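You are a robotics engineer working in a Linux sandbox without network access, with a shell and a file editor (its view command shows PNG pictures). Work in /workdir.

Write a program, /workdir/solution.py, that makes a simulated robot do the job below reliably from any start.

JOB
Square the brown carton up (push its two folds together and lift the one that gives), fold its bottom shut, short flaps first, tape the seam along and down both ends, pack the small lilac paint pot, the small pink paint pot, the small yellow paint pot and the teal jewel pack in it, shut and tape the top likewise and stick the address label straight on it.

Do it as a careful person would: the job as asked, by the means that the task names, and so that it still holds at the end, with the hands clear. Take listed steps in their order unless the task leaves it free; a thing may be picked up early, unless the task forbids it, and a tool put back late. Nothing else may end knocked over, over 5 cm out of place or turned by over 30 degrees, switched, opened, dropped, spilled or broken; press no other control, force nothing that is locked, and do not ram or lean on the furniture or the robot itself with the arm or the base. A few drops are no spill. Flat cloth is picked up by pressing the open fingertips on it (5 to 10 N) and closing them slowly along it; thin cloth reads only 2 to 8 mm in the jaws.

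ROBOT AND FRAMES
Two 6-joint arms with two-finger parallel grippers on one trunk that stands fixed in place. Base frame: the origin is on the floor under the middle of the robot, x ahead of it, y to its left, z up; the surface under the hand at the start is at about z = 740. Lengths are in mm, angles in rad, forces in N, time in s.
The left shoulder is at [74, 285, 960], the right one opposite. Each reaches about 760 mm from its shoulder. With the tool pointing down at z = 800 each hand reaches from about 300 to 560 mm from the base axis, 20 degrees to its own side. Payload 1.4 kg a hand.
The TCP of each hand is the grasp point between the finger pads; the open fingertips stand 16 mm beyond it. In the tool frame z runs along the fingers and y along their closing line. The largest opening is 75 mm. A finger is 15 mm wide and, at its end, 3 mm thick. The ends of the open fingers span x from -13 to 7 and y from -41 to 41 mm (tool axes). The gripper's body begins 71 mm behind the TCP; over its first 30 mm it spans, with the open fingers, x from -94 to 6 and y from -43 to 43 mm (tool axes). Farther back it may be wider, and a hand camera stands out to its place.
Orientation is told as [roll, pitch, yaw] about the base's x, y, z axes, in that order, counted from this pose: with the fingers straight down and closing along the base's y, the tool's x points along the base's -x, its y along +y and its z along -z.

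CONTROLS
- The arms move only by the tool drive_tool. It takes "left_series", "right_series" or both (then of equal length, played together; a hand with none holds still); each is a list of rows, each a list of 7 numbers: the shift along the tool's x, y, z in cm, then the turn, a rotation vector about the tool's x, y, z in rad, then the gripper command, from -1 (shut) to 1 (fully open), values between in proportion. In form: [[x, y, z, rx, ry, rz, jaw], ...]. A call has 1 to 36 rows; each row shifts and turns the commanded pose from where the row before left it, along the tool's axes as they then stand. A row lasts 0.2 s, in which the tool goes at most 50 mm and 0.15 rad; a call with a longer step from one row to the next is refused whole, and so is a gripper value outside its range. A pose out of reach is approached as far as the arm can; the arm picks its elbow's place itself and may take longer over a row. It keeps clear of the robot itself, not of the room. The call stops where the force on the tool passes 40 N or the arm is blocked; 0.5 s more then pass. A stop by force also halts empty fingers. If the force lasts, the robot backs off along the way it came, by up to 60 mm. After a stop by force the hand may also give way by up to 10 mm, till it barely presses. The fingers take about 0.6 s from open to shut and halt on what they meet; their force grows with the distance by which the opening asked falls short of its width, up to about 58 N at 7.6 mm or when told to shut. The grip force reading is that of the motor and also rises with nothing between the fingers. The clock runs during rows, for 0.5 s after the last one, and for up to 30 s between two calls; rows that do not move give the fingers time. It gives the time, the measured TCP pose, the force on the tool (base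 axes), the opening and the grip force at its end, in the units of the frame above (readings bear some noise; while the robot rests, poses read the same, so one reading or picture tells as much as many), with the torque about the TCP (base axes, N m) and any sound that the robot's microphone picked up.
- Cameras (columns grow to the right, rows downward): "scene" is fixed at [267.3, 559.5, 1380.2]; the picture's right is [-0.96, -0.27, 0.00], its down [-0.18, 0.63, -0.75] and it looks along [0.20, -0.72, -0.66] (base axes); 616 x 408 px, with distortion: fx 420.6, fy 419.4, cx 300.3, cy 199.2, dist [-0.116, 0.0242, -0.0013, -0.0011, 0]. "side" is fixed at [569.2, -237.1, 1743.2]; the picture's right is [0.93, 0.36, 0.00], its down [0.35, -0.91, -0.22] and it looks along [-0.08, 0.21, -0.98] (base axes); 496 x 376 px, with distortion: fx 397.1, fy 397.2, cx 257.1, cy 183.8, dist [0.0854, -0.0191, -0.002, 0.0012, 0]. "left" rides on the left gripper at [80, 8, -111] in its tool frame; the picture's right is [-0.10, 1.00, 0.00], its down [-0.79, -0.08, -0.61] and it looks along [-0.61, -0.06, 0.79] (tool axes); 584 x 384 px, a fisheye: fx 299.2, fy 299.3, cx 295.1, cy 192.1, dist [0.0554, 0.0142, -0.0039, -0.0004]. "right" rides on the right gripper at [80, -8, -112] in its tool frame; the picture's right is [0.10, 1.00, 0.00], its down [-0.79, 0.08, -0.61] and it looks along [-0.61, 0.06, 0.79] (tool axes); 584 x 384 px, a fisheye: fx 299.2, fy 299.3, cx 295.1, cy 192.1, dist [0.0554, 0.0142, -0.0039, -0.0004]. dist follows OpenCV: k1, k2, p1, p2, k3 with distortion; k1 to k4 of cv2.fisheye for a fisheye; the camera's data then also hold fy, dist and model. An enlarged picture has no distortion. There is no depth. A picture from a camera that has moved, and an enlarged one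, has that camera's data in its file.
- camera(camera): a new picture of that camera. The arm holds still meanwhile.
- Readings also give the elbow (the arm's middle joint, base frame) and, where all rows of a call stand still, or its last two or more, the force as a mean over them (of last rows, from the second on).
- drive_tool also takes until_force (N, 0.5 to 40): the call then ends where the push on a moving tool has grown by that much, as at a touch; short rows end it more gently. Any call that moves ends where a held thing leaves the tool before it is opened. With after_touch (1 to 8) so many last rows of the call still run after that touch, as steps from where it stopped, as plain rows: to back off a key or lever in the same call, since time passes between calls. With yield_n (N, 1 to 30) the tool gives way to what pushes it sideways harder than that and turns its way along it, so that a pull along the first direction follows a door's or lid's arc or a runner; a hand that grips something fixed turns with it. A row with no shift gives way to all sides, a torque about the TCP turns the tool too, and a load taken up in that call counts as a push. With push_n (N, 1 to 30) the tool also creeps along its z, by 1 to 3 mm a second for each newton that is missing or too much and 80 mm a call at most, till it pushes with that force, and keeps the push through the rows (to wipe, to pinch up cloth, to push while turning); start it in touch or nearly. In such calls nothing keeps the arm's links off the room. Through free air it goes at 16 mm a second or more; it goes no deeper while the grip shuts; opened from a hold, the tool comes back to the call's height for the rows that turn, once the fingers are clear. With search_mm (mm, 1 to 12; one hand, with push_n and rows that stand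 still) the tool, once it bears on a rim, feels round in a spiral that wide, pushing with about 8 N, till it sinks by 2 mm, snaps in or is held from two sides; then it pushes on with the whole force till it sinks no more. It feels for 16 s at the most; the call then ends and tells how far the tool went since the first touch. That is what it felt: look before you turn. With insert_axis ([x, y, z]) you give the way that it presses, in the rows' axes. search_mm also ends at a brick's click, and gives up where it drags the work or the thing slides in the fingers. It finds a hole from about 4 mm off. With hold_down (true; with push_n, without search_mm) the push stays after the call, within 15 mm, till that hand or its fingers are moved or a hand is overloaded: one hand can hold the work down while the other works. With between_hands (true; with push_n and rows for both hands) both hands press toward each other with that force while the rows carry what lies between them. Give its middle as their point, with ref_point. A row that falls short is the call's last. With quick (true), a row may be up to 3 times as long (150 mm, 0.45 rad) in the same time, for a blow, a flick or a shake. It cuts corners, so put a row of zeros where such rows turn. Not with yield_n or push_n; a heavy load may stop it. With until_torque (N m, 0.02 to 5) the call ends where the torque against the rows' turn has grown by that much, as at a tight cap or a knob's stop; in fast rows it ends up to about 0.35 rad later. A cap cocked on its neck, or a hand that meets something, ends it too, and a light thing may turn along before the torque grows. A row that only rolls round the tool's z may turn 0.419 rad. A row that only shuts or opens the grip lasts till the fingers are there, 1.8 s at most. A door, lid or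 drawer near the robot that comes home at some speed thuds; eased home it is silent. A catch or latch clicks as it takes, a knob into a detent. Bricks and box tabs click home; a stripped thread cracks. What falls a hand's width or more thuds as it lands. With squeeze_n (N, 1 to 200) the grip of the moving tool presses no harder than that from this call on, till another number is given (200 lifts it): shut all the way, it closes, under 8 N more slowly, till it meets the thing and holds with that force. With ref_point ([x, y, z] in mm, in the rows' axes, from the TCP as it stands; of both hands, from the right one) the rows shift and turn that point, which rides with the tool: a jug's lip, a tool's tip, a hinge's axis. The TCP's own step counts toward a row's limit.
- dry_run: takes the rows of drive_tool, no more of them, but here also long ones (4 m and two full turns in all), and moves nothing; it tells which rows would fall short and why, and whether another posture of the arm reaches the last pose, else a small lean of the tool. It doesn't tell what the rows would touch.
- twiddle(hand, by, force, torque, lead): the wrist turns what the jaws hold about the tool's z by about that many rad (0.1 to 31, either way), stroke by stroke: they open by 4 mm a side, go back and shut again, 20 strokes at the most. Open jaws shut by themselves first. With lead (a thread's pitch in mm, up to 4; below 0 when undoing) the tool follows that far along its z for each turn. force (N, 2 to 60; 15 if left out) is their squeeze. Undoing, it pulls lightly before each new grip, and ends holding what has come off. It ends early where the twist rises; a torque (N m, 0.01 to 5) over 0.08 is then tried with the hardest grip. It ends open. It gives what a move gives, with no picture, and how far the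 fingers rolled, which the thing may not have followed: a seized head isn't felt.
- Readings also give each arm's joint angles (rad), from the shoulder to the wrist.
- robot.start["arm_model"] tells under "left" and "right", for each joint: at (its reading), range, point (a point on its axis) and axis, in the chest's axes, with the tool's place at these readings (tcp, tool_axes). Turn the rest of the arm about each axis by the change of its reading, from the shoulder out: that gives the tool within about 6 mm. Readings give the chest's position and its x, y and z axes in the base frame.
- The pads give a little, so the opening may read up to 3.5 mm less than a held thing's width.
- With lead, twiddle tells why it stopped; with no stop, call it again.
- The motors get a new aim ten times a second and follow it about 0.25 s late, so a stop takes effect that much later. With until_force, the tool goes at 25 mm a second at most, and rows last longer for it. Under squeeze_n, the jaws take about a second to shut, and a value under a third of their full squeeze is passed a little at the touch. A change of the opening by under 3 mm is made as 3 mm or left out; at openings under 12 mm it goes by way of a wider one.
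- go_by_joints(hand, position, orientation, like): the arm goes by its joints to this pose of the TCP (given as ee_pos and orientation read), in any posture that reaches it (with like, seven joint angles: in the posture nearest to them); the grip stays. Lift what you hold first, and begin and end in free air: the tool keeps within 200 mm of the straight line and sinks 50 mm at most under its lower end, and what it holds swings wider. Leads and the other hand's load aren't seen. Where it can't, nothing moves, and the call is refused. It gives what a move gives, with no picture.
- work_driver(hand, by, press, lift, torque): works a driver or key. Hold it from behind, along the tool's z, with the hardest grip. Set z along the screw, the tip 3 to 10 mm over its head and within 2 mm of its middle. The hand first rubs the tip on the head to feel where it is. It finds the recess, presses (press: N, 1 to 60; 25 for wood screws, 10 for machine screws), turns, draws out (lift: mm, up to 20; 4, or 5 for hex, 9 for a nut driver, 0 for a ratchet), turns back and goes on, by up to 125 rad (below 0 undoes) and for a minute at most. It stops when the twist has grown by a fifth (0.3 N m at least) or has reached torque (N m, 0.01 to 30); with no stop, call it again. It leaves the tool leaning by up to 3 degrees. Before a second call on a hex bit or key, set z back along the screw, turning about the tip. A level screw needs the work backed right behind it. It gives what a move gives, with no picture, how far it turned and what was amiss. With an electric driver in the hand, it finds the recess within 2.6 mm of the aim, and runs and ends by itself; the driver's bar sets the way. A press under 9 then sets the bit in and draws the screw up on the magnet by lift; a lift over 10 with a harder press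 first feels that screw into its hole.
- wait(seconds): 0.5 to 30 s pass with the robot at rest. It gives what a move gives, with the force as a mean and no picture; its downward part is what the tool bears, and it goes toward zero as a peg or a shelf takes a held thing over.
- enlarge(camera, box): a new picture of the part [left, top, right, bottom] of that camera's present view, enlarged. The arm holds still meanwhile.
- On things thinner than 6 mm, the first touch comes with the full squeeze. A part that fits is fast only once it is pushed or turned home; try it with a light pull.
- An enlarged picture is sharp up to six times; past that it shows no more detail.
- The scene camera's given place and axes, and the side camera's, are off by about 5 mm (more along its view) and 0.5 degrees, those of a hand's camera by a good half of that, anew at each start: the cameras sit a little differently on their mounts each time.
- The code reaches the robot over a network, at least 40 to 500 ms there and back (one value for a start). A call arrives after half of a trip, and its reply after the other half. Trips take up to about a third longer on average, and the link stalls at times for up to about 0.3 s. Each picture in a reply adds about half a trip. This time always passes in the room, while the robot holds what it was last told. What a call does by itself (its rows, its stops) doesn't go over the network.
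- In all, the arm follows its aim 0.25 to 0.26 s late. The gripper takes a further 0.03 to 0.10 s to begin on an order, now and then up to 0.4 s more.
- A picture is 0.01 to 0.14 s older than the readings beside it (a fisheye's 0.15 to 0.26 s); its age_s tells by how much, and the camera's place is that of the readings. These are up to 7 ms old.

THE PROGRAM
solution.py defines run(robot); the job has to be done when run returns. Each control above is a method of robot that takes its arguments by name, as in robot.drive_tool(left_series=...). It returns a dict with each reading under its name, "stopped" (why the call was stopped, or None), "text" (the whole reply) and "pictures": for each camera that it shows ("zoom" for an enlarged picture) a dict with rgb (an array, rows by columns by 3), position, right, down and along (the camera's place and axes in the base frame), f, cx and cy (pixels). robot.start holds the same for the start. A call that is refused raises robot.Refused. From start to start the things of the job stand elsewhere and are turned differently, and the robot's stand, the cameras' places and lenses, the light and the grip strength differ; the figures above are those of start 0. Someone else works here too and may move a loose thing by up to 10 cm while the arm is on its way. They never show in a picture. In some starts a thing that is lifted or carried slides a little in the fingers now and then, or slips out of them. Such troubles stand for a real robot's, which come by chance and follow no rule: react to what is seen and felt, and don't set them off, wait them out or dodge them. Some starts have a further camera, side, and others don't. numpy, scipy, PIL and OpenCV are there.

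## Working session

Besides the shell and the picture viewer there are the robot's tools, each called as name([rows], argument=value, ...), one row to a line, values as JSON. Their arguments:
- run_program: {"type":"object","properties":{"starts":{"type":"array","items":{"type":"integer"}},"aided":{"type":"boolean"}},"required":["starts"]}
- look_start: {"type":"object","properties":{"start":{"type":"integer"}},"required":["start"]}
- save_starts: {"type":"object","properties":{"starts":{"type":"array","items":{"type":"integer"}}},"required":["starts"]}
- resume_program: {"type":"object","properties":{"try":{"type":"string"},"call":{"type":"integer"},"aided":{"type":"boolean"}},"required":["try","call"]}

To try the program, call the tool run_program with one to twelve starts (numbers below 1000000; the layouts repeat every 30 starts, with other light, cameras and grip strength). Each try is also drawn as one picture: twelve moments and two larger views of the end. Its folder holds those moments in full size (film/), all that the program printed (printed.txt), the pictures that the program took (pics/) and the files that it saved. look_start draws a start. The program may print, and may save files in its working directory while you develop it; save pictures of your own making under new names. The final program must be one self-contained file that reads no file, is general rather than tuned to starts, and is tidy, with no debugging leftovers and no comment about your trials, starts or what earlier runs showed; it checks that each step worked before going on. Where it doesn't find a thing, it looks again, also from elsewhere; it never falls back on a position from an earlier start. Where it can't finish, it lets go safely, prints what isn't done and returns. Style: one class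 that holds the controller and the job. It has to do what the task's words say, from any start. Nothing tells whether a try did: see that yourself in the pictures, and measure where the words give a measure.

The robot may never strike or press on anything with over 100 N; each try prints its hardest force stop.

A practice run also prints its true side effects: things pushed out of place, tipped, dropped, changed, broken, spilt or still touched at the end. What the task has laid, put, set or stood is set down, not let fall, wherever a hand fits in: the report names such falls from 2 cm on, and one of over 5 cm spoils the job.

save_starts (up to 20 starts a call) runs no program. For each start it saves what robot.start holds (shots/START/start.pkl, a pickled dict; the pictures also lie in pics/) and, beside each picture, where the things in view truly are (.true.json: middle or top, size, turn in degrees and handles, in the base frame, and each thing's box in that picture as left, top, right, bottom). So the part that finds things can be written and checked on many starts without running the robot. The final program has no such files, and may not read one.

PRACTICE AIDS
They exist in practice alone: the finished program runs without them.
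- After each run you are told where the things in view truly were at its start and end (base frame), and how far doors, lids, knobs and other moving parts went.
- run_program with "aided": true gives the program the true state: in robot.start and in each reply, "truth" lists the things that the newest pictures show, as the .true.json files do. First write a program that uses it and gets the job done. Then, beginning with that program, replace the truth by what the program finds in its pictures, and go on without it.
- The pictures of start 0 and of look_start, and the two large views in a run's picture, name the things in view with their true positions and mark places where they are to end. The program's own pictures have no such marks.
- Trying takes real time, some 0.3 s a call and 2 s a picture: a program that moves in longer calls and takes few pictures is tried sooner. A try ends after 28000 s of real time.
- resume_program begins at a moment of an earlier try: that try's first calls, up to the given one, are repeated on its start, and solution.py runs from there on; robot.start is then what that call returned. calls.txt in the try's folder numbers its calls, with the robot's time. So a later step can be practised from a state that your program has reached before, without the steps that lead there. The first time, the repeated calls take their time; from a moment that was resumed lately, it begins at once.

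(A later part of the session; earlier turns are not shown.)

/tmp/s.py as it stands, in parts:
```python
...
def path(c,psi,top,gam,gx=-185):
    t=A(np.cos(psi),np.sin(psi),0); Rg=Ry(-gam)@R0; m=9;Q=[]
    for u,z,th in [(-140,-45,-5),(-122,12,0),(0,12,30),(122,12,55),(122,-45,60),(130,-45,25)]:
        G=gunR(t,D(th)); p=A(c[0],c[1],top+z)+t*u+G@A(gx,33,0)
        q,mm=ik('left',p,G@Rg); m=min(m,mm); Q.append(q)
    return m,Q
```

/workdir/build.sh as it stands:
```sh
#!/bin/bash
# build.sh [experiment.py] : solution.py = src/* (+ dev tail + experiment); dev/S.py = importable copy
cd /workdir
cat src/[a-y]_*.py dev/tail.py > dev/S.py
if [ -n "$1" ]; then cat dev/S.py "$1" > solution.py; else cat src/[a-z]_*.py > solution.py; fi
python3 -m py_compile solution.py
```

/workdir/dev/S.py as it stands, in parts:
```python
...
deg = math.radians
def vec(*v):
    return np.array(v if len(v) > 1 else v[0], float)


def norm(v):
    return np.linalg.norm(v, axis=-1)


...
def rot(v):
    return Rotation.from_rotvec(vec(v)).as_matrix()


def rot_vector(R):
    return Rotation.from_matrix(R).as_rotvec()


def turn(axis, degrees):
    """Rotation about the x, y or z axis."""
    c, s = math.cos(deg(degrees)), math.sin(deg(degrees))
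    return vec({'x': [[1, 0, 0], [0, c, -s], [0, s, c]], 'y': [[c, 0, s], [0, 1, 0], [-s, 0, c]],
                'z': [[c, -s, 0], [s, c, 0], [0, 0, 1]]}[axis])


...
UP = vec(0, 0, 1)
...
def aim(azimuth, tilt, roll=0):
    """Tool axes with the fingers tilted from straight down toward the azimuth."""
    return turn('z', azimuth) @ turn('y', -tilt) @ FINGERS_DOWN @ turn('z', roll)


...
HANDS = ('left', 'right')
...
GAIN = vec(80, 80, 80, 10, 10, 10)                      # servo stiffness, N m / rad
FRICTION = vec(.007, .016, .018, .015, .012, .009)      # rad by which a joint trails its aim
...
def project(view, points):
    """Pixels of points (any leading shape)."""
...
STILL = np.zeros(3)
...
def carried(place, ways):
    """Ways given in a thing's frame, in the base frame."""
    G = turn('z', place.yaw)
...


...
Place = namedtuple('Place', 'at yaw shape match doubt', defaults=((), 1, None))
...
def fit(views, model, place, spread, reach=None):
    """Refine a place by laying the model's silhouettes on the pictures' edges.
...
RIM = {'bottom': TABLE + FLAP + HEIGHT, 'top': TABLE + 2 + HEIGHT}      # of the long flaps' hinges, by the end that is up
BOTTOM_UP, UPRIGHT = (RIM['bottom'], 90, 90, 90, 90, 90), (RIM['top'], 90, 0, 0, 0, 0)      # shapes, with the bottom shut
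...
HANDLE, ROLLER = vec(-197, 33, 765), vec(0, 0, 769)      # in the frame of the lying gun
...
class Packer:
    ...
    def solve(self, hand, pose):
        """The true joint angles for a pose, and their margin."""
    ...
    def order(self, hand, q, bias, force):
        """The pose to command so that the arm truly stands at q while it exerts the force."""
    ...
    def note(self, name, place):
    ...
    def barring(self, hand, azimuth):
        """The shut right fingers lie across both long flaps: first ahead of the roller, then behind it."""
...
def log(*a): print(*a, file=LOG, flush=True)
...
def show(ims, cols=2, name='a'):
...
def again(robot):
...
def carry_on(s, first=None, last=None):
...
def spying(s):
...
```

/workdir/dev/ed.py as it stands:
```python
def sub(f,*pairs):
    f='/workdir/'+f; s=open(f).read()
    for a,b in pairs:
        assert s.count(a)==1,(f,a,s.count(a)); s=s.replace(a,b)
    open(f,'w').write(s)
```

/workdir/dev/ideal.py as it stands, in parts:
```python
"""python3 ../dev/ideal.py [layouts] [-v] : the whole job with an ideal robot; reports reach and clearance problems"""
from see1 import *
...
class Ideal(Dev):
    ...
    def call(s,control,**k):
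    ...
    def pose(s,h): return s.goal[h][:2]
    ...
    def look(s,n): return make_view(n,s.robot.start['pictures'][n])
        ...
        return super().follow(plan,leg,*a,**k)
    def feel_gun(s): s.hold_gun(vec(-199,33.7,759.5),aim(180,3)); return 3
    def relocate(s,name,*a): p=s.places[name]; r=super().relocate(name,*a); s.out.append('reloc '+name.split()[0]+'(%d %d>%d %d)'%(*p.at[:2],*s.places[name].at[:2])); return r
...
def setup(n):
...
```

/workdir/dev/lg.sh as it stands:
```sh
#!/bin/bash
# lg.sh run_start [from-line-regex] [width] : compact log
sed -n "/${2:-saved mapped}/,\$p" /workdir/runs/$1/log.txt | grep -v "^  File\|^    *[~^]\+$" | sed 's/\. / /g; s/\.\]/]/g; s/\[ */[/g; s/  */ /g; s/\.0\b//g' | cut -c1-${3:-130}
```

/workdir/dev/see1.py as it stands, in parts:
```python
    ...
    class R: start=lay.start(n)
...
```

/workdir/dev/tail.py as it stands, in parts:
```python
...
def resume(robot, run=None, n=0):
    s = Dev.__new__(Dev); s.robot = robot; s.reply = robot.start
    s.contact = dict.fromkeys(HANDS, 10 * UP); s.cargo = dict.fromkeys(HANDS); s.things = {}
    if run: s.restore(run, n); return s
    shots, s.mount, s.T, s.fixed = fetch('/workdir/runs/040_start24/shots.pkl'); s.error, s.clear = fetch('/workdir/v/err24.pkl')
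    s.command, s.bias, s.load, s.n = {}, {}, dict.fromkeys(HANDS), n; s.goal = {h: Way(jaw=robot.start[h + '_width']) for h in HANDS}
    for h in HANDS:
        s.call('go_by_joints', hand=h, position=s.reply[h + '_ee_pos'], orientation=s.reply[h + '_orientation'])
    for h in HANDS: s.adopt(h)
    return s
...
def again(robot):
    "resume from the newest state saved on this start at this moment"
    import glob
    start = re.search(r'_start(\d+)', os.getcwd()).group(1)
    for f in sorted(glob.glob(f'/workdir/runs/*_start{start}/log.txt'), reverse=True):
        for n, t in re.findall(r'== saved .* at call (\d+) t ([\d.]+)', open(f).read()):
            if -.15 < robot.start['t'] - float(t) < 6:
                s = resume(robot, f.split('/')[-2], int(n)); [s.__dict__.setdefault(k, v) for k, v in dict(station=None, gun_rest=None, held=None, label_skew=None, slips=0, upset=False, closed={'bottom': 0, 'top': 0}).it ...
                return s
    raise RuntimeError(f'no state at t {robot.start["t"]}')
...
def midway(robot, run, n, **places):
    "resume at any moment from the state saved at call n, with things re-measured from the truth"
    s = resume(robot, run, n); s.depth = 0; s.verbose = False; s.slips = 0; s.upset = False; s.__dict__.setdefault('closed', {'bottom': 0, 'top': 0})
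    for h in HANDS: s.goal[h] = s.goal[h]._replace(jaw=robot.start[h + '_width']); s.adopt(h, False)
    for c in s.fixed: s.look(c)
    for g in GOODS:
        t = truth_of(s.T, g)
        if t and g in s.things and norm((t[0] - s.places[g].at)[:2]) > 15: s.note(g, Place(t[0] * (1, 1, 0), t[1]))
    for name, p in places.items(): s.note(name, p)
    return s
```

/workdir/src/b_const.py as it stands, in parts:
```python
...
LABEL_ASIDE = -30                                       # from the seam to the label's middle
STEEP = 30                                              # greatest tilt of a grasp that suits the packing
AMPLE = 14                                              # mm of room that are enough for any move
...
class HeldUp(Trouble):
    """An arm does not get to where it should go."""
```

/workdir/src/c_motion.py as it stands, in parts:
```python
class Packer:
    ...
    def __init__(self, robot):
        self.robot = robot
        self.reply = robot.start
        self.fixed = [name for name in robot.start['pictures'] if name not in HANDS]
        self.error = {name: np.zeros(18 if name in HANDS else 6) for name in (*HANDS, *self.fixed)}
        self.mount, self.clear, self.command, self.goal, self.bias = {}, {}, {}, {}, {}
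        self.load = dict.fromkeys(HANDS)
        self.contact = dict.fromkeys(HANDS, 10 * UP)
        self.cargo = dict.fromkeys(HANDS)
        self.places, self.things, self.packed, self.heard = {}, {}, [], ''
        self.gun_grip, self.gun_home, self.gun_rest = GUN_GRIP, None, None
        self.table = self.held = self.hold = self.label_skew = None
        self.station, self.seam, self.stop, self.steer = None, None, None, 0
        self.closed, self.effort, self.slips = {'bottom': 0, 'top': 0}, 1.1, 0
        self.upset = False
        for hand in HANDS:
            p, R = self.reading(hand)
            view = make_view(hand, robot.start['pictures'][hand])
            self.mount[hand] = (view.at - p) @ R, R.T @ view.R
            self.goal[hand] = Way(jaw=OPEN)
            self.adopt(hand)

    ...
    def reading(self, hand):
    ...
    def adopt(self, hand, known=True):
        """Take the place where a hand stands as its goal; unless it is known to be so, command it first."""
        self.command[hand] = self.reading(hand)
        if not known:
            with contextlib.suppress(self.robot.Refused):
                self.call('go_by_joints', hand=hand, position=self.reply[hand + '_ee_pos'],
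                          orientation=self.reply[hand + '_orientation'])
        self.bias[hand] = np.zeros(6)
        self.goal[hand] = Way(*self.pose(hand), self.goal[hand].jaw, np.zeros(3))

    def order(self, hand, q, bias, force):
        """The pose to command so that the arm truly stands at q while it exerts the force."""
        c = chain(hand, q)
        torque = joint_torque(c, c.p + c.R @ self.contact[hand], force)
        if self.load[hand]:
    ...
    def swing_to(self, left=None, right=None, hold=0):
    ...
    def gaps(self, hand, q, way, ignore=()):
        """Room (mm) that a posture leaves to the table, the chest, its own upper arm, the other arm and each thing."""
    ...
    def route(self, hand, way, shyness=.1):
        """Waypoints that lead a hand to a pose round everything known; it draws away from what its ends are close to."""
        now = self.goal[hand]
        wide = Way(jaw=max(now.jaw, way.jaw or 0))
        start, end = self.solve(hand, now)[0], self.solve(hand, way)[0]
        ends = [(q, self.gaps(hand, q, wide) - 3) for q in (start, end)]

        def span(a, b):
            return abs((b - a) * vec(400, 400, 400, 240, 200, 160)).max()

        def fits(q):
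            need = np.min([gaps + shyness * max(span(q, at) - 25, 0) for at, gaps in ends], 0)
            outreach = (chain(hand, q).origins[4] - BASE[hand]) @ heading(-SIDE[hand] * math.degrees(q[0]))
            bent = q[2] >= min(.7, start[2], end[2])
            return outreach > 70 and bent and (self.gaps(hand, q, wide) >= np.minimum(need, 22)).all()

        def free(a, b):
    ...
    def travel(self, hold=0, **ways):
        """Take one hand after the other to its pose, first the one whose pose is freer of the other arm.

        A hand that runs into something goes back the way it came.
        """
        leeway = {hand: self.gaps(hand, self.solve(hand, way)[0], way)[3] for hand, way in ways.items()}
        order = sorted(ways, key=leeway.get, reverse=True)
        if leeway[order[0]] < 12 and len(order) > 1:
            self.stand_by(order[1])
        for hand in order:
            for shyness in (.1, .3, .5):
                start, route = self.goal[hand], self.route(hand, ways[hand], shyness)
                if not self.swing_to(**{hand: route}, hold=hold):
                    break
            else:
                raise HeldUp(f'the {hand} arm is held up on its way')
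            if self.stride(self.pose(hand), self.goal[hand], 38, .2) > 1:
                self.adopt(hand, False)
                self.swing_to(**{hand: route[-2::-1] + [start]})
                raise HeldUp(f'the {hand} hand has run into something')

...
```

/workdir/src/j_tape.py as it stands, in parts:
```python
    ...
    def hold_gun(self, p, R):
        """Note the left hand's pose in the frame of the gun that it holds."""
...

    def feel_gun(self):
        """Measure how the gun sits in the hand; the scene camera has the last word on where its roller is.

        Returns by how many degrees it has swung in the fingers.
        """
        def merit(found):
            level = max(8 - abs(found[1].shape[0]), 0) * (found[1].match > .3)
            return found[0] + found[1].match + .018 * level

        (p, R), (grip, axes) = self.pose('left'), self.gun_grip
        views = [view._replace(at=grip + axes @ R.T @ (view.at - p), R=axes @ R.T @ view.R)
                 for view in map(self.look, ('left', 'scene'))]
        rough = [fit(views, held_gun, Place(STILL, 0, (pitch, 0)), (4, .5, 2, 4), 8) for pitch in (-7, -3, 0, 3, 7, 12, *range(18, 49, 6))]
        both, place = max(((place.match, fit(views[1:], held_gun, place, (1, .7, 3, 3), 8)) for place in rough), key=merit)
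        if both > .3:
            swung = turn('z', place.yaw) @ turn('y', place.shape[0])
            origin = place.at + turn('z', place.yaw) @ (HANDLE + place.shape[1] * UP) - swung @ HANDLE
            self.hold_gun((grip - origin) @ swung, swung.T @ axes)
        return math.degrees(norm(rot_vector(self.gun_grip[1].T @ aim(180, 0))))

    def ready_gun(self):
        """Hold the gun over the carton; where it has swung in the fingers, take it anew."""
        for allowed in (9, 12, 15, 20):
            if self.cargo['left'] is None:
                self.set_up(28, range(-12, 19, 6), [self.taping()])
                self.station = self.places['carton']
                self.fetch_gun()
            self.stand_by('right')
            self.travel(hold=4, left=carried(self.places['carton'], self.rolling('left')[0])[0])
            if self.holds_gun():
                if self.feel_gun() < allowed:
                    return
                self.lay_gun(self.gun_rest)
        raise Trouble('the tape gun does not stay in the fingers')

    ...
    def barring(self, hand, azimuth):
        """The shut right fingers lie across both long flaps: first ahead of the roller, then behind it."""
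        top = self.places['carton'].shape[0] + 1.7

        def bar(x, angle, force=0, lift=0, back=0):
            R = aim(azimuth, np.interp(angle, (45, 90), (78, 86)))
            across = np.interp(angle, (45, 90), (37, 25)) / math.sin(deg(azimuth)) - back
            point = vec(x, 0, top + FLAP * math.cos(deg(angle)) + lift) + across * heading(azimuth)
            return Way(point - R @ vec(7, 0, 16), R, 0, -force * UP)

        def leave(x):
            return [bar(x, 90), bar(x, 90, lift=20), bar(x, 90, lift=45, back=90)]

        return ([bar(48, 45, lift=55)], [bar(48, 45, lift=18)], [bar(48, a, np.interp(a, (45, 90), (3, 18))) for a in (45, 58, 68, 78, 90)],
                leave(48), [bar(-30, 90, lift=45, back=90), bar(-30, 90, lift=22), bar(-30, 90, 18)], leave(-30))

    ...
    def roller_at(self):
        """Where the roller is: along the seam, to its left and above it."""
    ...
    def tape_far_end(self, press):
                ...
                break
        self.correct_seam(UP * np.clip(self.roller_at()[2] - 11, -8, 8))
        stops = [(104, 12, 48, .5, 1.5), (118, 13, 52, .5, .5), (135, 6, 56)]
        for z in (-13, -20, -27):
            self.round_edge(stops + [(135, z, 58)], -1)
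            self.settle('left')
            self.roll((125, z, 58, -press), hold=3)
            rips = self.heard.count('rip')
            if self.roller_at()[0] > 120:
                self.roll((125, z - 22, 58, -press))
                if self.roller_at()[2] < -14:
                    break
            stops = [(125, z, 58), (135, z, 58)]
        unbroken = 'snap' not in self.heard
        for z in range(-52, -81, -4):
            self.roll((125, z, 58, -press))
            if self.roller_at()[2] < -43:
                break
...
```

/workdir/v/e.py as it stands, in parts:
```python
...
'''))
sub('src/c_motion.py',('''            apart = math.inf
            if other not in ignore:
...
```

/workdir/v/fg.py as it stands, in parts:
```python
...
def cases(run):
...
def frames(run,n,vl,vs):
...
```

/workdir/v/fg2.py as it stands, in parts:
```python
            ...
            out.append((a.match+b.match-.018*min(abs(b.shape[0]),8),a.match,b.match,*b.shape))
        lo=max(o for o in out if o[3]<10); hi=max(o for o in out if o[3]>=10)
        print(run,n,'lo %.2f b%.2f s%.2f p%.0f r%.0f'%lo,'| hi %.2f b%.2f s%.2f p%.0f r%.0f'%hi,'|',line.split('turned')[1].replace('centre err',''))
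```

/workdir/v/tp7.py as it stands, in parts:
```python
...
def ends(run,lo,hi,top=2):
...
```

```bash
cd /workdir/v; export OMP_NUM_THREADS=1; sed -i 's/>=96)/>=112)/; s/o\[3\]<10/o[3]<6/; s/o\[3\]>=10/o[3]>=6/' fg2.py; timeout 560 python3 fg2.py; cat > fg3.py <<'E'
from fg import *
ims=[]
for run,ns in (('112_start102',(957,1109)),('112_start110',(316,771))):
    for n,vl,(vs,T),line in cases(run):
        if n in ns:
            views=frames(run,n,vl,vs); u,t=project(views[1],vec(-130,33,769)).astype(int)
            c=cv2.resize(vs.rgb[max(t-64,0):t+64,u-96:u+96],None,fx=2,fy=2,interpolation=cv2.INTER_CUBIC)
            ims+=[cv2.resize(vl.rgb,None,fx=.66,fy=.66),c]
show(ims,4)
E
python3 fg3.py
```

```text
112_start100 309 lo 1.33 b0.56 s0.77 p0 r5 | hi 0.73 b0.43 s0.44 p9 r2 |  [-0.   5.9  0.7]  [ 3.8 -0.   3.9]
112_start102 424 lo 1.28 b0.47 s0.81 p0 r-3 | hi 1.21 b0.58 s0.76 p7 r9 |  [ 0.1  4.7 -0.8]  [ 0.5 -7.3 -0. ]
112_start102 957 lo 0.96 b0.45 s0.58 p4 r4 | hi 1.00 b0.53 s0.62 p10 r10 |  [ 0.1 -3.9 -0.7]  [-1.5 -1.8  2.2]
112_start102 991 lo 1.16 b0.47 s0.73 p3 r3 | hi 1.15 b0.56 s0.71 p7 r11 |  [ 0.1 -4.4 -1.9]  [-2.8  3.2  4.3]
112_start102 1042 lo 1.02 b0.44 s0.62 p2 r2 | hi 1.01 b0.54 s0.59 p7 r11 |  [ 0.1 -4.9 -2. ]  [-3.5  1.7  4.5]
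112_start102 1109 lo 1.14 b0.51 s0.72 p5 r8 | hi 0.77 b0.37 s0.54 p10 r8 |  [ 0.1  4.  -0.9]  [-0.9 -4.3  1.8]
112_start104 311 lo 1.22 b0.46 s0.80 p2 r5 | hi 0.43 b0.31 s0.27 p14 r6 |  [-0.   4.8  0.1]  [ 1.9  1.7 -0.3]
112_start104 799 lo 0.83 b0.37 s0.49 p2 r2 | hi 0.60 b0.42 s0.29 p6 r8 |  [-0.   4.7  0.6]  [ 2.1  0.7 -1. ]
112_start108 355 lo 1.32 b0.51 s0.85 p-2 r3 | hi 0.40 b0.31 s0.23 p18 r6 |  [-0.  4.  0.]  [-0.9  1.4  4.4]
112_start108 511 lo 1.31 b0.48 s0.86 p2 r9 | hi 0.48 b0.31 s0.32 p16 r6 |  [-0.   8.7  0.2]  [ 0.6 -3.1  2.2]
112_start108 1038 lo 1.28 b0.57 s0.76 p3 r2 | hi 0.61 b0.33 s0.42 p14 r-1 |  [-0.   2.9  0.5]  [-1.1 -2.5  1.7]
112_start110 316 lo 1.30 b0.61 s0.76 p4 r-16 | hi 0.95 b0.46 s0.60 p6 r-10 |  [ 0.  -5.  -0.1]  [-3.9  8.   1.7]
112_start110 771 lo 1.33 b0.53 s0.84 p2 r8 | hi 0.46 b0.30 s0.30 p22 r8 |  [-0.   4.4  0. ]  [-2.6 -0.6  1.5]
112_start112 345 lo 1.08 b0.51 s0.59 p1 r5 | hi 0.74 b0.36 s0.52 p9 r8 |  [ 0.   5.8 -0.8]  [3.2 1.1 0.8]
112_start112 403 lo 1.04 b0.49 s0.60 p3 r6 | hi 0.68 b0.37 s0.45 p10 r11 |  [ 0.1  5.2 -1.1]  [ 3.  -0.3  2.1]
112_start112 438 lo 1.12 b0.52 s0.64 p2 r7 | hi 0.56 b0.38 s0.32 p12 r7 |  [ 0.1  3.  -1.9]  [2.6 0.1 3.6]
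112_start112 505 lo 1.07 b0.48 s0.61 p-1 r-1 | hi 0.72 b0.35 s0.52 p10 r7 |  [ 0.   6.2 -0.6]  [3.4 0.3 0.7]
112_start112 556 lo 1.09 b0.45 s0.65 p-1 r-0 | hi 1.06 b0.55 s0.62 p6 r8 |  [ 0.   7.9 -0.2]  [ 3.3 -2.4 -0.5]
112_start112 643 lo 1.07 b0.45 s0.62 p0 r-0 | hi 0.68 b0.39 s0.43 p9 r5 |  [ 0.   5.3 -0.4]  [ 1.9 -2.   0.2]
112_start112 677 lo 0.94 b0.41 s0.56 p-2 r-1 | hi 0.71 b0.43 s0.42 p10 r6 |  [ 0.1  4.9 -1. ]  [ 2.1 -1.3  0.8]
112_start112 751 lo 1.07 b0.51 s0.59 p-2 r-3 | hi 0.60 b0.35 s0.39 p11 r6 |  [ 0.   6.2 -0.5]  [ 2.6 -0.5  0.5]
112_start112 785 lo 1.15 b0.53 s0.64 p1 r2 | hi 0.72 b0.38 s0.48 p12 r8 |  [ 0.1  2.7 -0.9]  [2.5 1.4 1.8]
112_start112 1259 lo 1.02 b0.49 s0.59 p3 r5 | hi 0.42 b0.33 s0.24 p13 r4 |  [ 0.1  2.6 -0.9]  [2.3 0.6 1.8]
112_start113 293 lo 1.28 b0.58 s0.75 p3 r10 | hi 0.45 b0.33 s0.27 p22 r7 |  [ 0.   2.6 -0.3]  [-2.3  3.7  4.4]
112_start113 776 lo 0.93 b0.38 s0.57 p1 r6 | hi 0.55 b0.28 s0.41 p13 r3 |  [-0.   4.7  0.2]  [-2.1 -0.7  3.4]
112_start99 310 lo 0.89 b0.49 s0.43 p1 r3 | hi 0.43 b0.30 s0.27 p43 r5 |  [ 0.   4.6 -0.3]  [-1.9 -1.7  1.6]
112_start99 767 lo 1.30 b0.54 s0.78 p1 r5 | hi 0.40 b0.23 s0.32 p48 r-1 |  [ 0.   4.9 -0.1]  [-2.8 -0.8  2.2]
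```

View /workdir/v/a.png

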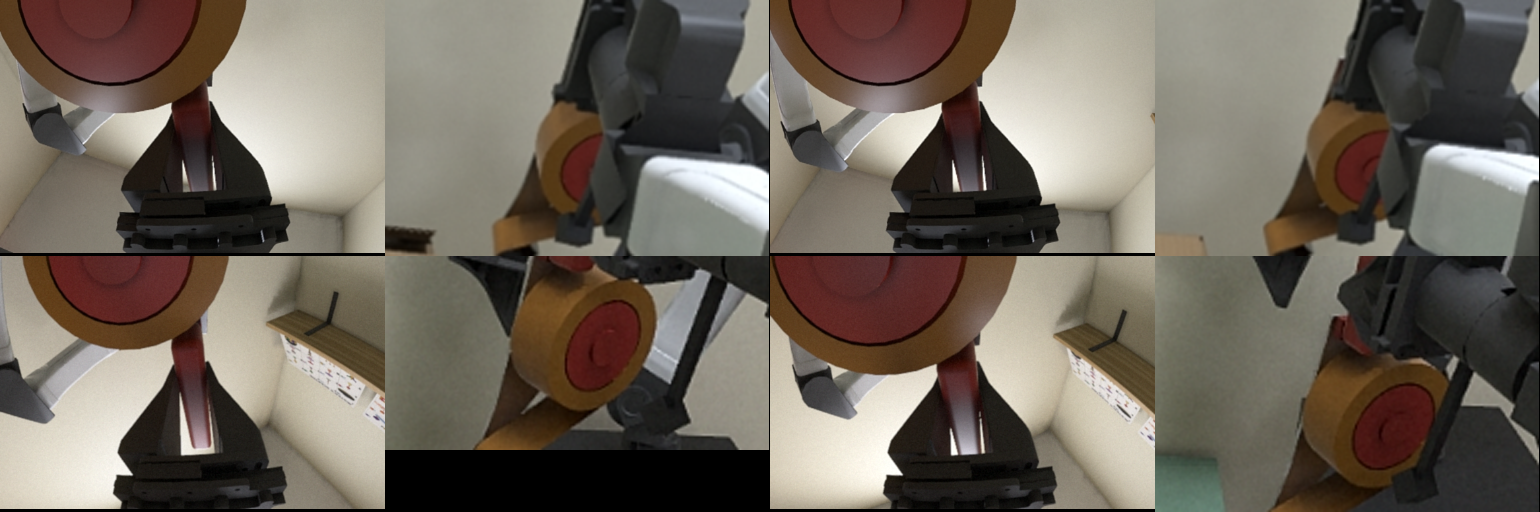

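```bash
cd /workdir/v; export OMP_NUM_THREADS=1; cat > fg4.py <<'E'
from fg import *
rows=[]
for run in sorted(os.path.basename(r) for r in glob.glob('../runs/*_start*') if os.path.basename(r)[:3] in ('103','112')):
    L=open(f'../runs/{run}/log.txt').read()
    for n,vl,(vs,T),line in cases(run):
        blk=L.split(line)[1].split('   grip ')[0].split('lay_gun')[0]
        r=re.findall(r'roll (\[.*?\]) at \[(.*?)\].*?TRUE y (\S+) z (\S+) roll (\S+) seamerr (\S+)',blk)
        g,t=[vec([float(x) for x in a.split()]) for a in re.findall(r'\[(.*?)\]',line)[:2]]
        old=(ROLLER-g)@(rot(np.radians(t))@aim(180,0))
        y=np.mean([float(x[2])-float(x[5])-float(x[1].split()[1]) for x in r[:3]]) if r else np.nan
        slid=r and float(r[0][1].split()[0])>-119
        views=frames(run,n,vl,vs); o=''; e=[]
        for sp1,sp2 in ((1,1),(.5,.5),(1.5,1.5)):
            a=fit(views,held_gun,Place(STILL,0,(1,0)),(4,.5,sp1,4),8); b=fit(views[1:],held_gun,a,(1,.7,sp2,3),8)
            sw=turn('z',b.yaw)@turn('y',b.shape[0]); org=b.at+turn('z',b.yaw)@(HANDLE+b.shape[1]*UP)-sw@HANDLE
            new=(ROLLER-(HANDLE-org)@sw)@(sw.T@aim(180,6)); e.append(y+new[2]-old[2])
            if sp1==1: o='b%.2f s%.2f p%.1f r%.0f/%.0f'%(a.match,b.match,b.shape[0],a.shape[1],b.shape[1])
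        print(run[:3],run[9:],n,o,'y old %.0f new'%y,vec(e).round(),'slid'*bool(slid))
        if not slid and abs(y)<25 and b.shape[1]>-8: rows.append([y,*e])
rows=vec(rows); print(rows.mean(0),rows.std(0),abs(rows).max(0))
E
timeout 560 python3 fg4.py
```

```text
103 64 376 b0.43 s0.74 p1.1 r4/5 y old 0 new [ 0.  0. -0.] 
103 67 266 b0.48 s0.88 p-0.3 r5/6 y old -6 new [ -9.  -7. -11.] 
103 67 294 b0.57 s0.77 p0.2 r5/5 y old -6 new [ -8.  -6. -11.] 
103 67 396 b0.40 s0.58 p2.4 r-2/-1 y old -10 new [-14. -16. -12.] 
103 67 424 b0.52 s0.81 p2.7 r-1/-1 y old -6 new [-15. -17. -12.] 
103 67 498 b0.50 s0.81 p0.3 r4/4 y old -14 new [-13. -11. -13.] 
103 67 565 b0.49 s0.81 p0.3 r7/7 y old -8 new [-5. -3. -8.] 
103 67 1109 b0.45 s0.89 p-0.4 r2/3 y old -9 new [-8. -6. -8.] 
103 71 301 b0.48 s0.70 p-0.0 r6/6 y old -3 new [-2. -0. -2.] 
103 71 794 b0.51 s0.68 p0.5 r6/7 y old -2 new [-3. -1. -4.] 
103 77 307 b0.56 s0.84 p0.6 r4/4 y old -1 new [-0.  0. -2.] 
103 77 883 b0.48 s0.81 p0.4 r5/3 y old -4 new [-2. -1. -3.] 
103 79 333 b0.46 s0.83 p0.0 r4/3 y old -3 new [-3. -1. -4.] 
103 79 781 b0.40 s0.51 p1.4 r2/2 y old -6 new [-5. -5. -4.] 
103 81 305 b0.42 s0.83 p0.9 r2/2 y old -4 new [-2. -1. -3.] 
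103 81 805 b0.64 s0.05 p0.9 r-9/-10 y old -119 new [-122. -122. -123.] slid
103 81 832 b0.58 s0.19 p1.1 r-8/-8 y old nan new [nan nan nan] 
103 81 860 b0.36 s0.33 p3.0 r-4/-4 y old -2 new [-10. -13.  -5.] 
103 84 285 b0.54 s0.69 p-0.2 r4/6 y old -6 new [-5. -3. -7.] 
103 84 742 b0.40 s0.46 p-0.0 r5/5 y old -3 new [-2. -1. -3.] 
103 93 332 b0.43 s0.74 p-0.2 r5/5 y old 1 new [-2. -0. -2.] 
103 93 799 b0.42 s0.66 p0.3 r7/7 y old -4 new [-3. -2. -3.] 
112 100 309 b0.45 s0.77 p0.4 r6/5 y old 1 new [2. 3. 1.] slid
112 102 424 b0.46 s0.81 p1.7 r2/0 y old 9 new [ 8.  7. 11.] 
112 102 957 b0.43 s0.54 p1.3 r2/1 y old 18 new [-2. -3. -4.] 
112 102 991 b0.43 s0.74 p1.8 r3/1 y old 18 new [5. 4. 6.] 
112 102 1042 b0.44 s0.61 p1.6 r4/3 y old 14 new [-2. -3. -1.] 
112 102 1109 b0.48 s0.64 p1.3 r1/-1 y old 2 new [1. 1. 2.] 
112 104 311 b0.42 s0.77 p1.2 r1/0 y old -2 new [-1. -1. -1.] 
112 104 799 b0.38 s0.49 p1.8 r2/1 y old -5 new [-3. -5. -4.] 
112 108 355 b0.49 s0.84 p-0.7 r5/5 y old 4 new [ 1.  4. -1.] 
112 108 511 b0.45 s0.87 p-0.4 r5/5 y old -0 new [5. 7. 4.] slid
112 108 1038 b0.55 s0.77 p2.7 r1/2 y old -1 new [-1. -4. -1.] 
112 110 316 b0.47 s0.08 p2.4 r-7/-10 y old 10 new [-15. -21. -11.] 
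112 110 771 b0.46 s0.84 p0.9 r6/5 y old 1 new [-0. -0. -1.] 
112 112 345 b0.45 s0.54 p0.3 r4/2 y old -1 new [ 1.  1. -1.] 
112 112 403 b0.46 s0.55 p0.5 r6/4 y old 12 new [11. 12. 11.] slid
112 112 438 b0.46 s0.60 p0.1 r5/4 y old 14 new [7. 8. 6.] slid
112 112 505 b0.45 s0.58 p0.4 r3/2 y old 5 new [7. 8. 6.] slid
112 112 556 b0.47 s0.57 p0.6 r3/1 y old 4 new [8. 9. 8.] slid
112 112 643 b0.44 s0.60 p1.3 r3/2 y old 10 new [10. 10. 10.] slid
112 112 677 b0.44 s0.54 p0.8 r3/2 y old 13 new [12. 12. 13.] slid
112 112 751 b0.48 s0.57 p0.8 r3/2 y old 6 new [8. 8. 7.] slid
112 112 785 b0.49 s0.64 p0.8 r3/1 y old 9 new [3. 4. 3.] slid
112 112 1259 b0.41 s0.55 p0.8 r3/1 y old 5 new [-0.  0. -1.] 
112 113 293 b0.44 s0.73 p0.6 r6/6 y old 0 new [-4. -3. -5.] 
112 113 776 b0.35 s0.57 p1.3 r8/6 y old -2 new [-2. -2. -2.] 
112 99 310 b0.44 s0.45 p1.1 r4/3 y old 4 new [3. 3. 4.] 
112 99 767 b0.54 s0.76 p1.0 r6/5 y old 3 new [3. 3. 3.] 
[-0.7 -2.8 -2.6 -3.1] [7.  4.9 5.  5. ] [18.3 14.5 16.6 13.2]
```

```bash
cd /workdir/v; export OMP_NUM_THREADS=1; cat > lead.py <<'E'
import sys; sys.path.insert(0,'../dev')
from ideal import *
s=setup(0)
for at,yaw in (((400,20),28),((396,4),26),((425,45),20),((400,54),25),((410,0),40)):
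  for shape in (BOTTOM_UP,(RIM['top'],90,90,90,90,90)):
    pl=Place(vec(*at,0),yaw,shape); s.note('carton',pl); o=[]
    for az in (73,64):
        legs=s.barring('right',az)
        for leg in (2,4):
            w=carried(pl,legs[leg])[-1]; q=s.solve('right',w)[0]
            o.append([round(norm(s.order('right',q,np.zeros(6),-f*UP)[0]-w.p)) for f in (18,22,25)])
    print(at,yaw,shape[0],o)
print(GAIN,FRICTION)
E
python3 lead.py
```

```text
(400, 20) 28 917.0 [[110, 136, 156], [90, 112, 128], [126, 155, 177], [106, 132, 149]]
(400, 20) 28 843.0 [[108, 133, 153], [86, 106, 122], [124, 152, 174], [101, 125, 143]]
(396, 4) 26 917.0 [[107, 132, 152], [88, 109, 125], [123, 152, 173], [104, 129, 146]]
(396, 4) 26 843.0 [[104, 128, 148], [83, 102, 118], [120, 147, 169], [98, 121, 139]]
(425, 45) 20 917.0 [[134, 165, 188], [117, 144, 164], [154, 189, 214], [137, 169, 191]]
(425, 45) 20 843.0 [[132, 162, 186], [113, 139, 159], [152, 186, 212], [133, 163, 186]]
(400, 54) 25 917.0 [[126, 155, 178], [108, 133, 152], [145, 179, 203], [128, 158, 178]]
(400, 54) 25 843.0 [[124, 153, 175], [104, 128, 147], [143, 175, 201], [123, 151, 173]]
(410, 0) 40 917.0 [[125, 151, 170], [96, 115, 130], [106, 131, 150], [88, 108, 125]]
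(410, 0) 40 843.0 [[124, 151, 170], [97, 116, 131], [103, 127, 146], [83, 103, 118]]
[80. 80. 80. 10. 10. 10.] [0. 0. 0. 0. 0. 0.]
```

```bash
cd /workdir; python3 - <<'E'
import sys; sys.path.insert(0,'dev')
from ed import sub
sub('src/c_motion.py',
("""        self.upset = False
        for hand in HANDS:""","""        self.upset, self.adrift = False, set()
        for hand in HANDS:"""),
('''        """Take the place where a hand stands as its goal; unless it is known to be so, command it first."""
        self.command[hand] = self.reading(hand)
        if not known:
            with contextlib.suppress(self.robot.Refused):
                self.call('go_by_joints', hand=hand, position=self.reply[hand + '_ee_pos'],
                          orientation=self.reply[hand + '_orientation'])
''','''        """Take the place where a hand stands as its goal; unless it is known to be so, command it first.

        Where that is refused, the hand is adrift: its commands are off until it is adopted at a freer place.
        """
        self.command[hand] = self.reading(hand)
        self.adrift.discard(hand)
        if not known:
            try:
                self.call('go_by_joints', hand=hand, position=self.reply[hand + '_ee_pos'],
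                          orientation=self.reply[hand + '_orientation'])
            except self.robot.Refused:
                self.adrift.add(hand)
'''),
("""            return outreach > 70 and bent and (self.gaps(hand, q, wide) >= np.minimum(need, 22)).all()
""","""            return outreach > 70 and bent and (self.gaps(hand, q, wide) >= np.minimum(need, enough)).all()
"""),
("""        ends = [(q, self.gaps(hand, q, wide) - 3) for q in (start, end)]
""","""        ends = [(q, self.gaps(hand, q, wide) - 3) for q in (start, end)]
        enough = np.full(len(ends[0][1]), 22.)
        enough[1:4] += 80 * max(shyness - .1, 0)
"""),
("""                if not self.swing_to(**{hand: route}, hold=hold):
                    break
            else:
                raise HeldUp(f'the {hand} arm is held up on its way')
""","""                if not self.swing_to(**{hand: route}, hold=hold):
                    break
            else:
                raise HeldUp(f'the {hand} arm is held up on its way')
            if hand in self.adrift:
                self.adopt(hand, False)
                self.swing_to(**{hand: route[-1]}, hold=hold)
"""))
sub('src/j_tape.py',
(open('src/j_tape.py').read().split("    def feel_gun(self):\n")[1].split("    def ready_gun(self):")[0],
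'''        """Measure how the gun sits in the hand; the scene camera has the last word on where its roller is.

        Returns whether it still sits as it was taken; if not, it has swung down in the fingers.
        """
        def sitting(pitch):
            rough = fit(views, held_gun, Place(STILL, 0, (pitch, 0)), (4, .5, 1, 4), 8)
            fine = fit(views[1:], held_gun, rough, (1, .7, 1, 3), 8)
            return rough.match + fine.match, fine

        (p, R), (grip, axes) = self.pose('left'), self.gun_grip
        views = [view._replace(at=grip + axes @ R.T @ (view.at - p), R=axes @ R.T @ view.R)
                 for view in map(self.look, ('left', 'scene'))]
        merit, place = sitting(1.5)
        firm = place.match > .36 and place.shape[1] - 1.6 * place.shape[0] > -4.5
        if not firm:
            merit, place = max(map(sitting, (4, 7, 10, *range(14, 47, 4))), key=lambda found: found[0])
        if merit > .55:
            swung = turn('z', place.yaw) @ turn('y', place.shape[0])
            origin = place.at + turn('z', place.yaw) @ (HANDLE + place.shape[1] * UP) - swung @ HANDLE
            self.hold_gun((grip - origin) @ swung, swung.T @ axes)
        return firm

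'''),
("""        for allowed in (9, 12, 15, 20):
""","""        for allowed in (0, 0, 12, 20):
"""),
("""                if self.feel_gun() < allowed:
                    return
""","""                if self.feel_gun() or norm(rot_vector(self.gun_grip[1].T @ aim(180, 6))) < deg(allowed):
                    return
"""),
("""            if self.roller_at()[0] > 120:
""","""            if self.roller_at()[0] > 120 or self.roller_at()[2] < -10:
"""),
("(45, 90), (3, 18))) for a in","(45, 90), (3, BAR))) for a in"),("bar(-30, 90, 18)]","bar(-30, 90, BAR)]"))
sub('src/b_const.py',("STEEP = 30 ","BAR = 22                                                # N with which a hand holds the carton down for taping\nSTEEP = 30 "))
sub('dev/tail.py',("slips=0, upset=False, closed","slips=0, upset=False, adrift=set(), closed"),("s.slips = 0; s.upset = False;","s.slips = 0; s.upset = False; s.adrift = set();"),("s.cargo = dict.fromkeys(HANDS); s.things = {}\n","s.cargo = dict.fromkeys(HANDS); s.things = {}; s.adrift = set()\n"))
sub('dev/ideal.py',("aim(180,3)); return 3","aim(180,3)); return True"))
E
grep -n "saved" runs/112_start112/log.txt runs/112_start108/log.txt | head -20; cat src/f_plan.py
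```

```text
runs/112_start112/log.txt:10:== saved find things at call 30 t 49.0
runs/112_start112/log.txt:72:== saved square up at call 125 t 279.9
runs/112_start112/log.txt:148:== saved fold_shorts at call 226 t 415.6
runs/112_start112/log.txt:207:== saved fold_longs at call 303 t 518.0
runs/112_start112/log.txt:539:== saved shut bottom at call 851 t 1438.8
runs/112_start112/log.txt:558:== saved turn over at call 881 t 1487.5
runs/112_start112/log.txt:595:== saved put at call 939 t 1564.1
runs/112_start112/log.txt:695:== saved put at call 1100 t 1762.4
runs/112_start112/log.txt:719:== saved put at call 1137 t 1808.7
runs/112_start112/log.txt:720:== saved pack goods at call 1137 t 1808.7
runs/112_start112/log.txt:752:== saved fold_shorts at call 1176 t 1870.1
runs/112_start112/log.txt:798:== saved fold_longs at call 1242 t 1959.6
runs/112_start112/log.txt:845:== saved shut top at call 1318 t 2102.1
runs/112_start112/log.txt:870:== saved stick on at call 1368 t 2208.2
runs/112_start112/log.txt:885:== saved put back at call 1404 t 2253.2
runs/112_start108/log.txt:10:== saved find things at call 30 t 56.0
runs/112_start108/log.txt:105:== saved square up at call 190 t 413.6
runs/112_start108/log.txt:154:== saved fold_shorts at call 253 t 517.3
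runs/112_start108/log.txt:198:== saved fold_longs at call 311 t 621.6
runs/112_start108/log.txt:349:== saved shut bottom at call 575 t 1104.0
    # ------------------------------------------------------------ planning
    # A recipe gives, for a hand and a style, some legs: lists of ways in the frame of the thing worked on.
    # A task holds a recipe and the styles to choose from for each hand that takes part.

    def styled(self, hand, place, recipe, styles, ignore, floor=-math.inf):
        """The legs of the first style that leaves a hand ample room, or else of the best, and that room."""
        best = None
        for style in styles:
            legs = [carried(place, leg) for leg in recipe(hand, *style)]
            value = self.ease(hand, sum(legs, []), ignore, floor)
            if value > floor:
                best, floor = legs, value
            if floor >= AMPLE:
                break
        return best, floor

    def rehearse(self, name, place, tasks, ignore=(), floor=-math.inf):
        """The least room that some tasks leave with the thing at that place, and the spheres that the arms pass."""
        least, passed = math.inf, [NOTHING]
        for task in tasks:
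            for h, (recipe, styles) in task.items():
                legs, value = self.styled(h, place, recipe, styles, (name, 'table', *HANDS, *ignore), floor)
                if legs is None:
                    return floor, None
                least = min(least, value)
                passed += [self.spheres(h, self.solve(h, way)[0], way) for way in sum(legs, [])]
        return least, np.vstack(passed)

    @staticmethod
    def on_the_way(name, start, end, sweep, count=5):
        """The blocks of a thing at some places between two; at the last it also sweeps so far ahead."""
        change = np.r_[(end.at - start.at)[:2], end.yaw - start.yaw, np.zeros(len(start.shape))]
        way = [blocks_of(name, nudged(start, change * share)) for share in np.linspace(0, 1, count + int(abs(change[2]) / 25))]
        return way[:-1] + [way[-1] + blocks_of(name, end._replace(at=end.at + sweep * heading(end.yaw))) * (sweep > 0)]

    def in_the_way(self, passed, blocks):
        """Those of the goods that stand in the way of some spheres and blocks, the nearest first."""
        names = [name for name in GOODS if name in self.things and
                 min(room(passed, self.things[name]).min(), room(shell(self.things[name]), blocks).min(initial=99)) < 10]
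        return sorted(names, key=lambda name: norm(self.middle(name) - BASE['right']))

    def footing(self, place, feet):
        """How far the points on which a thing has to rest lie inside the table's edges."""
        return self.inset(place.at + feet @ turn('z', place.yaw).T).min()

    def passage(self, name, end, fixtures, feet):
        """The room that a thing has on its way to a place, and its first stop: that place, or one clear of an obstacle."""
        def room_between(a, b):
            first, *rest = (room(np.c_[at + own[:, :3] @ turn('z', yaw).T, own[:, 3]], fixtures)
                            for at, yaw in zip(np.linspace(a.at, b.at, 14), np.linspace(a.yaw, b.yaw, 14)))
            return AMPLE + 2 * (np.min(rest, 0) - np.minimum(first, 14)).min()

        now = self.places[name]
        own = shell(blocks_of(name, now._replace(at=STILL, yaw=0)), 8)
        best = room_between(now, end), end
        for shift, yaw in itertools.product(np.vstack([(0, 0), ring(45, count=8), ring(85, count=8)]), (end.yaw, now.yaw)):
            stop = now._replace(at=now.at + vec(*shift, 0), yaw=yaw)
            if best[0] < AMPLE - 6 and self.footing(stop, feet) > -10 and room_between(now, stop) > AMPLE - 2:
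                best = max(best, (min(AMPLE, room_between(stop, end)) - 4, stop), key=lambda way: way[0])
        return best

    def choose_station(self, name, ideal, swings, tasks, feet, sweep, bonus, reach=150):
        """A place near the ideal one at which a thing stands firm and the tasks can be done, and the first stop on the way."""
        now = self.places[name]
        fixtures = [CHEST] + [b for other, blocks in self.things.items() if other not in (name, *GOODS) for b in blocks]
        steps = np.arange(-reach, reach + 1, 25)
        wishes = [(math.hypot(x, y, 3 * swing), now._replace(at=ideal.at + vec(x, y, 0), yaw=ideal.yaw + swing))
                  for x, y, swing in itertools.product(steps, steps, swings) if math.hypot(x, y) <= reach]
        if min(swings) - 8 < now.yaw - ideal.yaw < max(swings) + 8:
            wishes.append((math.hypot(norm(now.at - ideal.at), 3 * (now.yaw - ideal.yaw)) - bonus, now))
        best, least = None, 600
        for cost, place in sorted(wishes, key=lambda wish: wish[0]):
            floor = AMPLE - (least - cost) / 15
            value = min(AMPLE, self.footing(place, feet))
            if value > floor:
                way = self.on_the_way(name, now, place, sweep)
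                value = min(value, room(shell(way[-1]), fixtures).min() + 5)
            if value > floor:
                left, passed = self.rehearse(name, place, tasks, GOODS, floor)
                value = min(value, left)
            if value > floor:
                left, stop = self.passage(name, place, fixtures, feet)
                cost += 15 * (AMPLE - min(value, left)) + 50 * len(self.in_the_way(passed, sum(way, [])))
                if cost < least:
                    best, least = (place, stop), cost
        if best is None:
            raise Trouble(f'there is no room on the table to work on the {name}')
        return best

    def approach(self, name, task, ignore=()):
        """Take the hands to the start of a task and look again from there; returns each hand's legs."""
        for _ in range(4):
            place, plan = self.places[name], {}
            for h, (recipe, choice) in task.items():
                plan[h], value = self.styled(h, place, recipe, choice, (name, 'table', *HANDS, *ignore))
                if value < -15:
                    raise Trouble(f'the {h} hand cannot get at the {name}')
            for h in HANDS:
                if h not in task and self.cargo[h] is None:
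                    self.stand_by(h)
            try:
                self.travel(hold=4, **{h: legs[0][0] for h, legs in plan.items()})
            except HeldUp:
                self.locate(name, [h for h in HANDS if self.cargo[h] is None])
                continue
            now = self.track(self.pictures_of(self.middle(name)), name)
            if now is None:
                now = self.inspect(name, [h for h in HANDS if self.cargo[h] is None])
                if norm(now.at - place.at) < 8 and abs(now.yaw - place.yaw) < 4:
                    self.travel(**{h: legs[0][0] for h, legs in plan.items()})
            self.note(name, now)
            if norm(now.at - place.at) < 8 and abs(now.yaw - place.yaw) < 4:
                return self.moved_along(plan, place, now)
        raise Trouble(f'the {name} does not stay put')

    @staticmethod
    def moved_along(plan, old, new):
        change = Place(new.at - turn('z', new.yaw - old.yaw) @ old.at, new.yaw - old.yaw)
        return {h: [carried(change, leg) for leg in legs] for h, legs in plan.items()}

    def follow(self, plan, leg, hands=HANDS, **options):
        """Play one leg of a plan."""
        return self.move(**{h: legs[leg] for h, legs in plan.items() if h in hands}, **options)
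```

```bash
cd /workdir; cat > x/t8.py <<'E'
def run(robot):
    s = again(robot); s.verbose = False; spying(s); s.closed['bottom'] = 2; carry_on(s, 2, 2)
    for n in s.fixed: s.look(n)
E
./build.sh x/t8.py
```

```text
(no output)
```

resume_program(try="112_start112", call=303, aided=true)

```text
start 112: the program ran to its end; ended at 709 s after 119 calls; force stops 0; side effects: none; picture: runs/113_start112/film.png
truly, at the start (base frame, mm): brown carton middle [406.0, -51.0, 742.0], turned -81.0 degrees; small lilac paint pot middle [291.0, -332.0, 759.0], turned 138.0 degrees; brown carton inside top [362.0, -59.0, 818.0], turned -81.0 degrees; small pink paint pot middle [391.0, -459.0, 759.0], turned -128.0 degrees; small yellow paint pot middle [410.0, -371.0, 759.0], turned 48.0 degrees; teal jewel pack middle [271.0, -424.0, 753.0], turned -109.0 degrees; address label middle [574.0, -350.0, 815.0], turned -90.0 degrees; brown carton left bottom flap middle [316.0, -30.0, 748.0], turned to 0.0 degrees (shut 90.0, open 0.0); brown carton front bottom flap middle [318.0, -66.0, 742.0], turned to 0.0 degrees (shut 90.0, open 0.0); brown carton left wall middle [400.0, -17.0, 748.0], turned to 2.0 degrees (shut 90.0, open 0.0); brown carton back bottom flap middle [342.0, -214.0, 751.0], turned to 0.0 degrees (shut 90.0, open 0.0); brown carton left top flap middle [484.0, -3.0, 748.0], turned to 0.0 degrees (shut 90.0, open 0.0); brown carton front top flap middle [493.0, -37.0, 742.0], turned to 0.0 degrees (shut 90.0, open 0.0); brown carton back wall middle [430.0, -199.0, 751.0], turned to 178.0 degrees (shut 90.0, open 0.0); brown carton back top flap middle [517.0, -185.0, 751.0], turned to 0.0 degrees (shut 90.0, open 0.0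); red tape gun middle [387.0, 277.0, 769.0], turned 8.0 degrees
truly, at the end (base frame, mm): brown carton middle [368.0, 68.0, 866.0], turned -155.0 degrees; small lilac paint pot middle [291.0, -332.0, 759.0], turned 138.0 degrees; brown carton inside top [400.0, -2.0, 911.0], turned -155.0 degrees; small pink paint pot middle [391.0, -459.0, 759.0], turned -128.0 degrees; small yellow paint pot middle [410.0, -371.0, 759.0], turned 48.0 degrees; teal jewel pack middle [271.0, -424.0, 753.0], turned -109.0 degrees; address label middle [574.0, -350.0, 815.0], turned -90.0 degrees; brown carton right bottom flap middle [331.0, -35.0, 910.0], turned to 94.4 degrees (shut 90.0, open 0.0); brown carton front bottom flap middle [384.0, 34.0, 917.0], turned to 90.4 degrees (shut 90.0, open 0.0); brown carton right wall middle [296.0, -49.0, 866.0], turned to 87.8 degrees (shut 90.0, open 0.0); brown carton back bottom flap middle [411.0, -39.0, 917.0], turned to 90.4 degrees (shut 90.0, open 0.0); brown carton back wall middle [427.0, -74.0, 866.0], turned to 92.2 degrees (shut 90.0, open 0.0); brown carton left bottom flap middle [464.0, 29.0, 911.0], turned to 92.6 degrees (shut 90.0, open 0.0); brown carton right top flap middle [295.0, -49.0, 782.0], turned to 0.0 degrees (shut 90.0, open 0.0); brown carton front top flap middle [368.0, 67.0, 778.0], turned to 1.7 degrees (shut 90.0, open 0.0); brown carton left wall middle [499.0, 44.0, 866.0], turned to 87.8 degrees (shut 90.0, open 0.0)
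truly, parts that move: brown carton left bottom flap turns from 90 (shut) to 0 (open) degrees: 0 at the start, 0 to 163.3 on the way, 92.6 at the end; brown carton front bottom flap turns from 90 (shut) to 0 (open) degrees: 0 at the start, -1.5 to 90.4 on the way, 90.4 at the end; brown carton left wall turns from 90 (shut) to 0 (open) degrees: 2 at the start, 2 to 135 on the way, 87.8 at the end; brown carton back bottom flap turns from 90 (shut) to 0 (open) degrees: 0 at the start, -1.5 to 90.5 on the way, 90.4 at the end; brown carton left top flap turns from 90 (shut) to 0 (open) degrees: 0 at the start, 0 to 0 on the way, -0 at the end; brown carton front top flap turns from 90 (shut) to 0 (open) degrees: 0 at the start, -0.6 to 5.9 on the way, 1.7 at the end; brown carton back wall turns from 90 (shut) to 0 (open) degrees: 178 at the start, 45 to 178 on the way, 92.2 at the end; brown carton back top flap turns from 90 (shut) to 0 (open) degrees: 0 at the start, -1.6 to 1 on the way, 0.1 at the end
The parcel is packed, taped and labelled.
```

```bash
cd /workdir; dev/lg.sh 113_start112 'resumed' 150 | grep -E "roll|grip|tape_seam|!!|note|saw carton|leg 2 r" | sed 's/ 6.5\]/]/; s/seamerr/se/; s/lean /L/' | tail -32
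```

```text
#309 saw carton (396 5 25°) [917 93 51 92 49 95] m0.94 err [-4.7 -0.1] 0.2°
#360 grip [-200.4 33.7 761.3] turned [0 4.4 -0.3] centre err [1.5 1 0.6]
#360 t591 >>> tape_seam 0 6
#364 saw carton (396 5 26°) [917 93 49 84 50 90] m0.88 err [-5.2 -0.4] 0.6°
#368 leg 2 r err [-10 -0 -1] F [-2 -1 22] w0 
#373 roll [-143 -50 18] at [-146 8 -60] L18 
#376 roll [-126 -50 9] at [-124 -5 -51] L8 rip 
#377 roll [-126 -26 13] at [-122 1 -35] L12 rip TRUE y 1.6 z -38 roll -2 se 1.8 yaw 0.7
#379 roll [-126 -20 16] at [-122 2 -27] L15 
#380 roll [-126 -15 18] at [-122 0 -23] L17 
#381 roll [-126 -10 20] at [-122 -1 -17] L19 rip 
#382 roll [-107 16 14 0.5] at [-100 -6 17] L13 
#383 roll [-50 12 12 0.5 12 ] at [-53 -3 11] L12 rip, rip TRUE y 2.5 z 9 roll -1.7 se 2.4 yaw -0.3
#386 roll [-8 12 22 0.5 12 ] at [-4 -0 11] L20 rip 
#387 roll [34 12 36 0.5 12 ] at [35 -0 10] L34 rip, rip 
#388 roll [76 12 46 0.5 12 ] at [80 -0 10] L44 rip TRUE y 3.1 z 6 roll -3.7 se -0.8 yaw -0.3
#391 roll [92 12 46 0.5 9 ] at [94 2 10] L44 rip 
#392 roll [96 12 46 0.5 9 ] at [95 2 10] L44 
#393 roll [100 12 46 0.5 9 ] at [100 1 10] L44 
#394 roll [135 -13 58] at [135 -1 -11] L56 
#397 roll [125 -13 58 -6.5] at [121 -1 -17] L59 rip 
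#398 roll [125 -35 58 -6.5] at [120 -2 -21] L59 TRUE y 1.1 z -29 roll -3.4 se -3.1 yaw -0.3
#400 roll [125 -52 58 -6.5] at [120 -2 -36] L59 rip 
#401 roll [125 -56 58 -6.5] at [120 -2 -40] L59 
#402 roll [125 -60 58 -6.5] at [120 -1 -40] L59 
#403 roll [125 -64 58 -6.5] at [120 -0 -45] L59 
#404 note: None heard: snap
#404 roll [132 -61 25 -6.5] at [125 0 -46] L26 snap 
#420 saw carton (396 -3 25°) [917 93 87 82 90 81] m0.87 err [-3.9 -0.6] -0.2°
```

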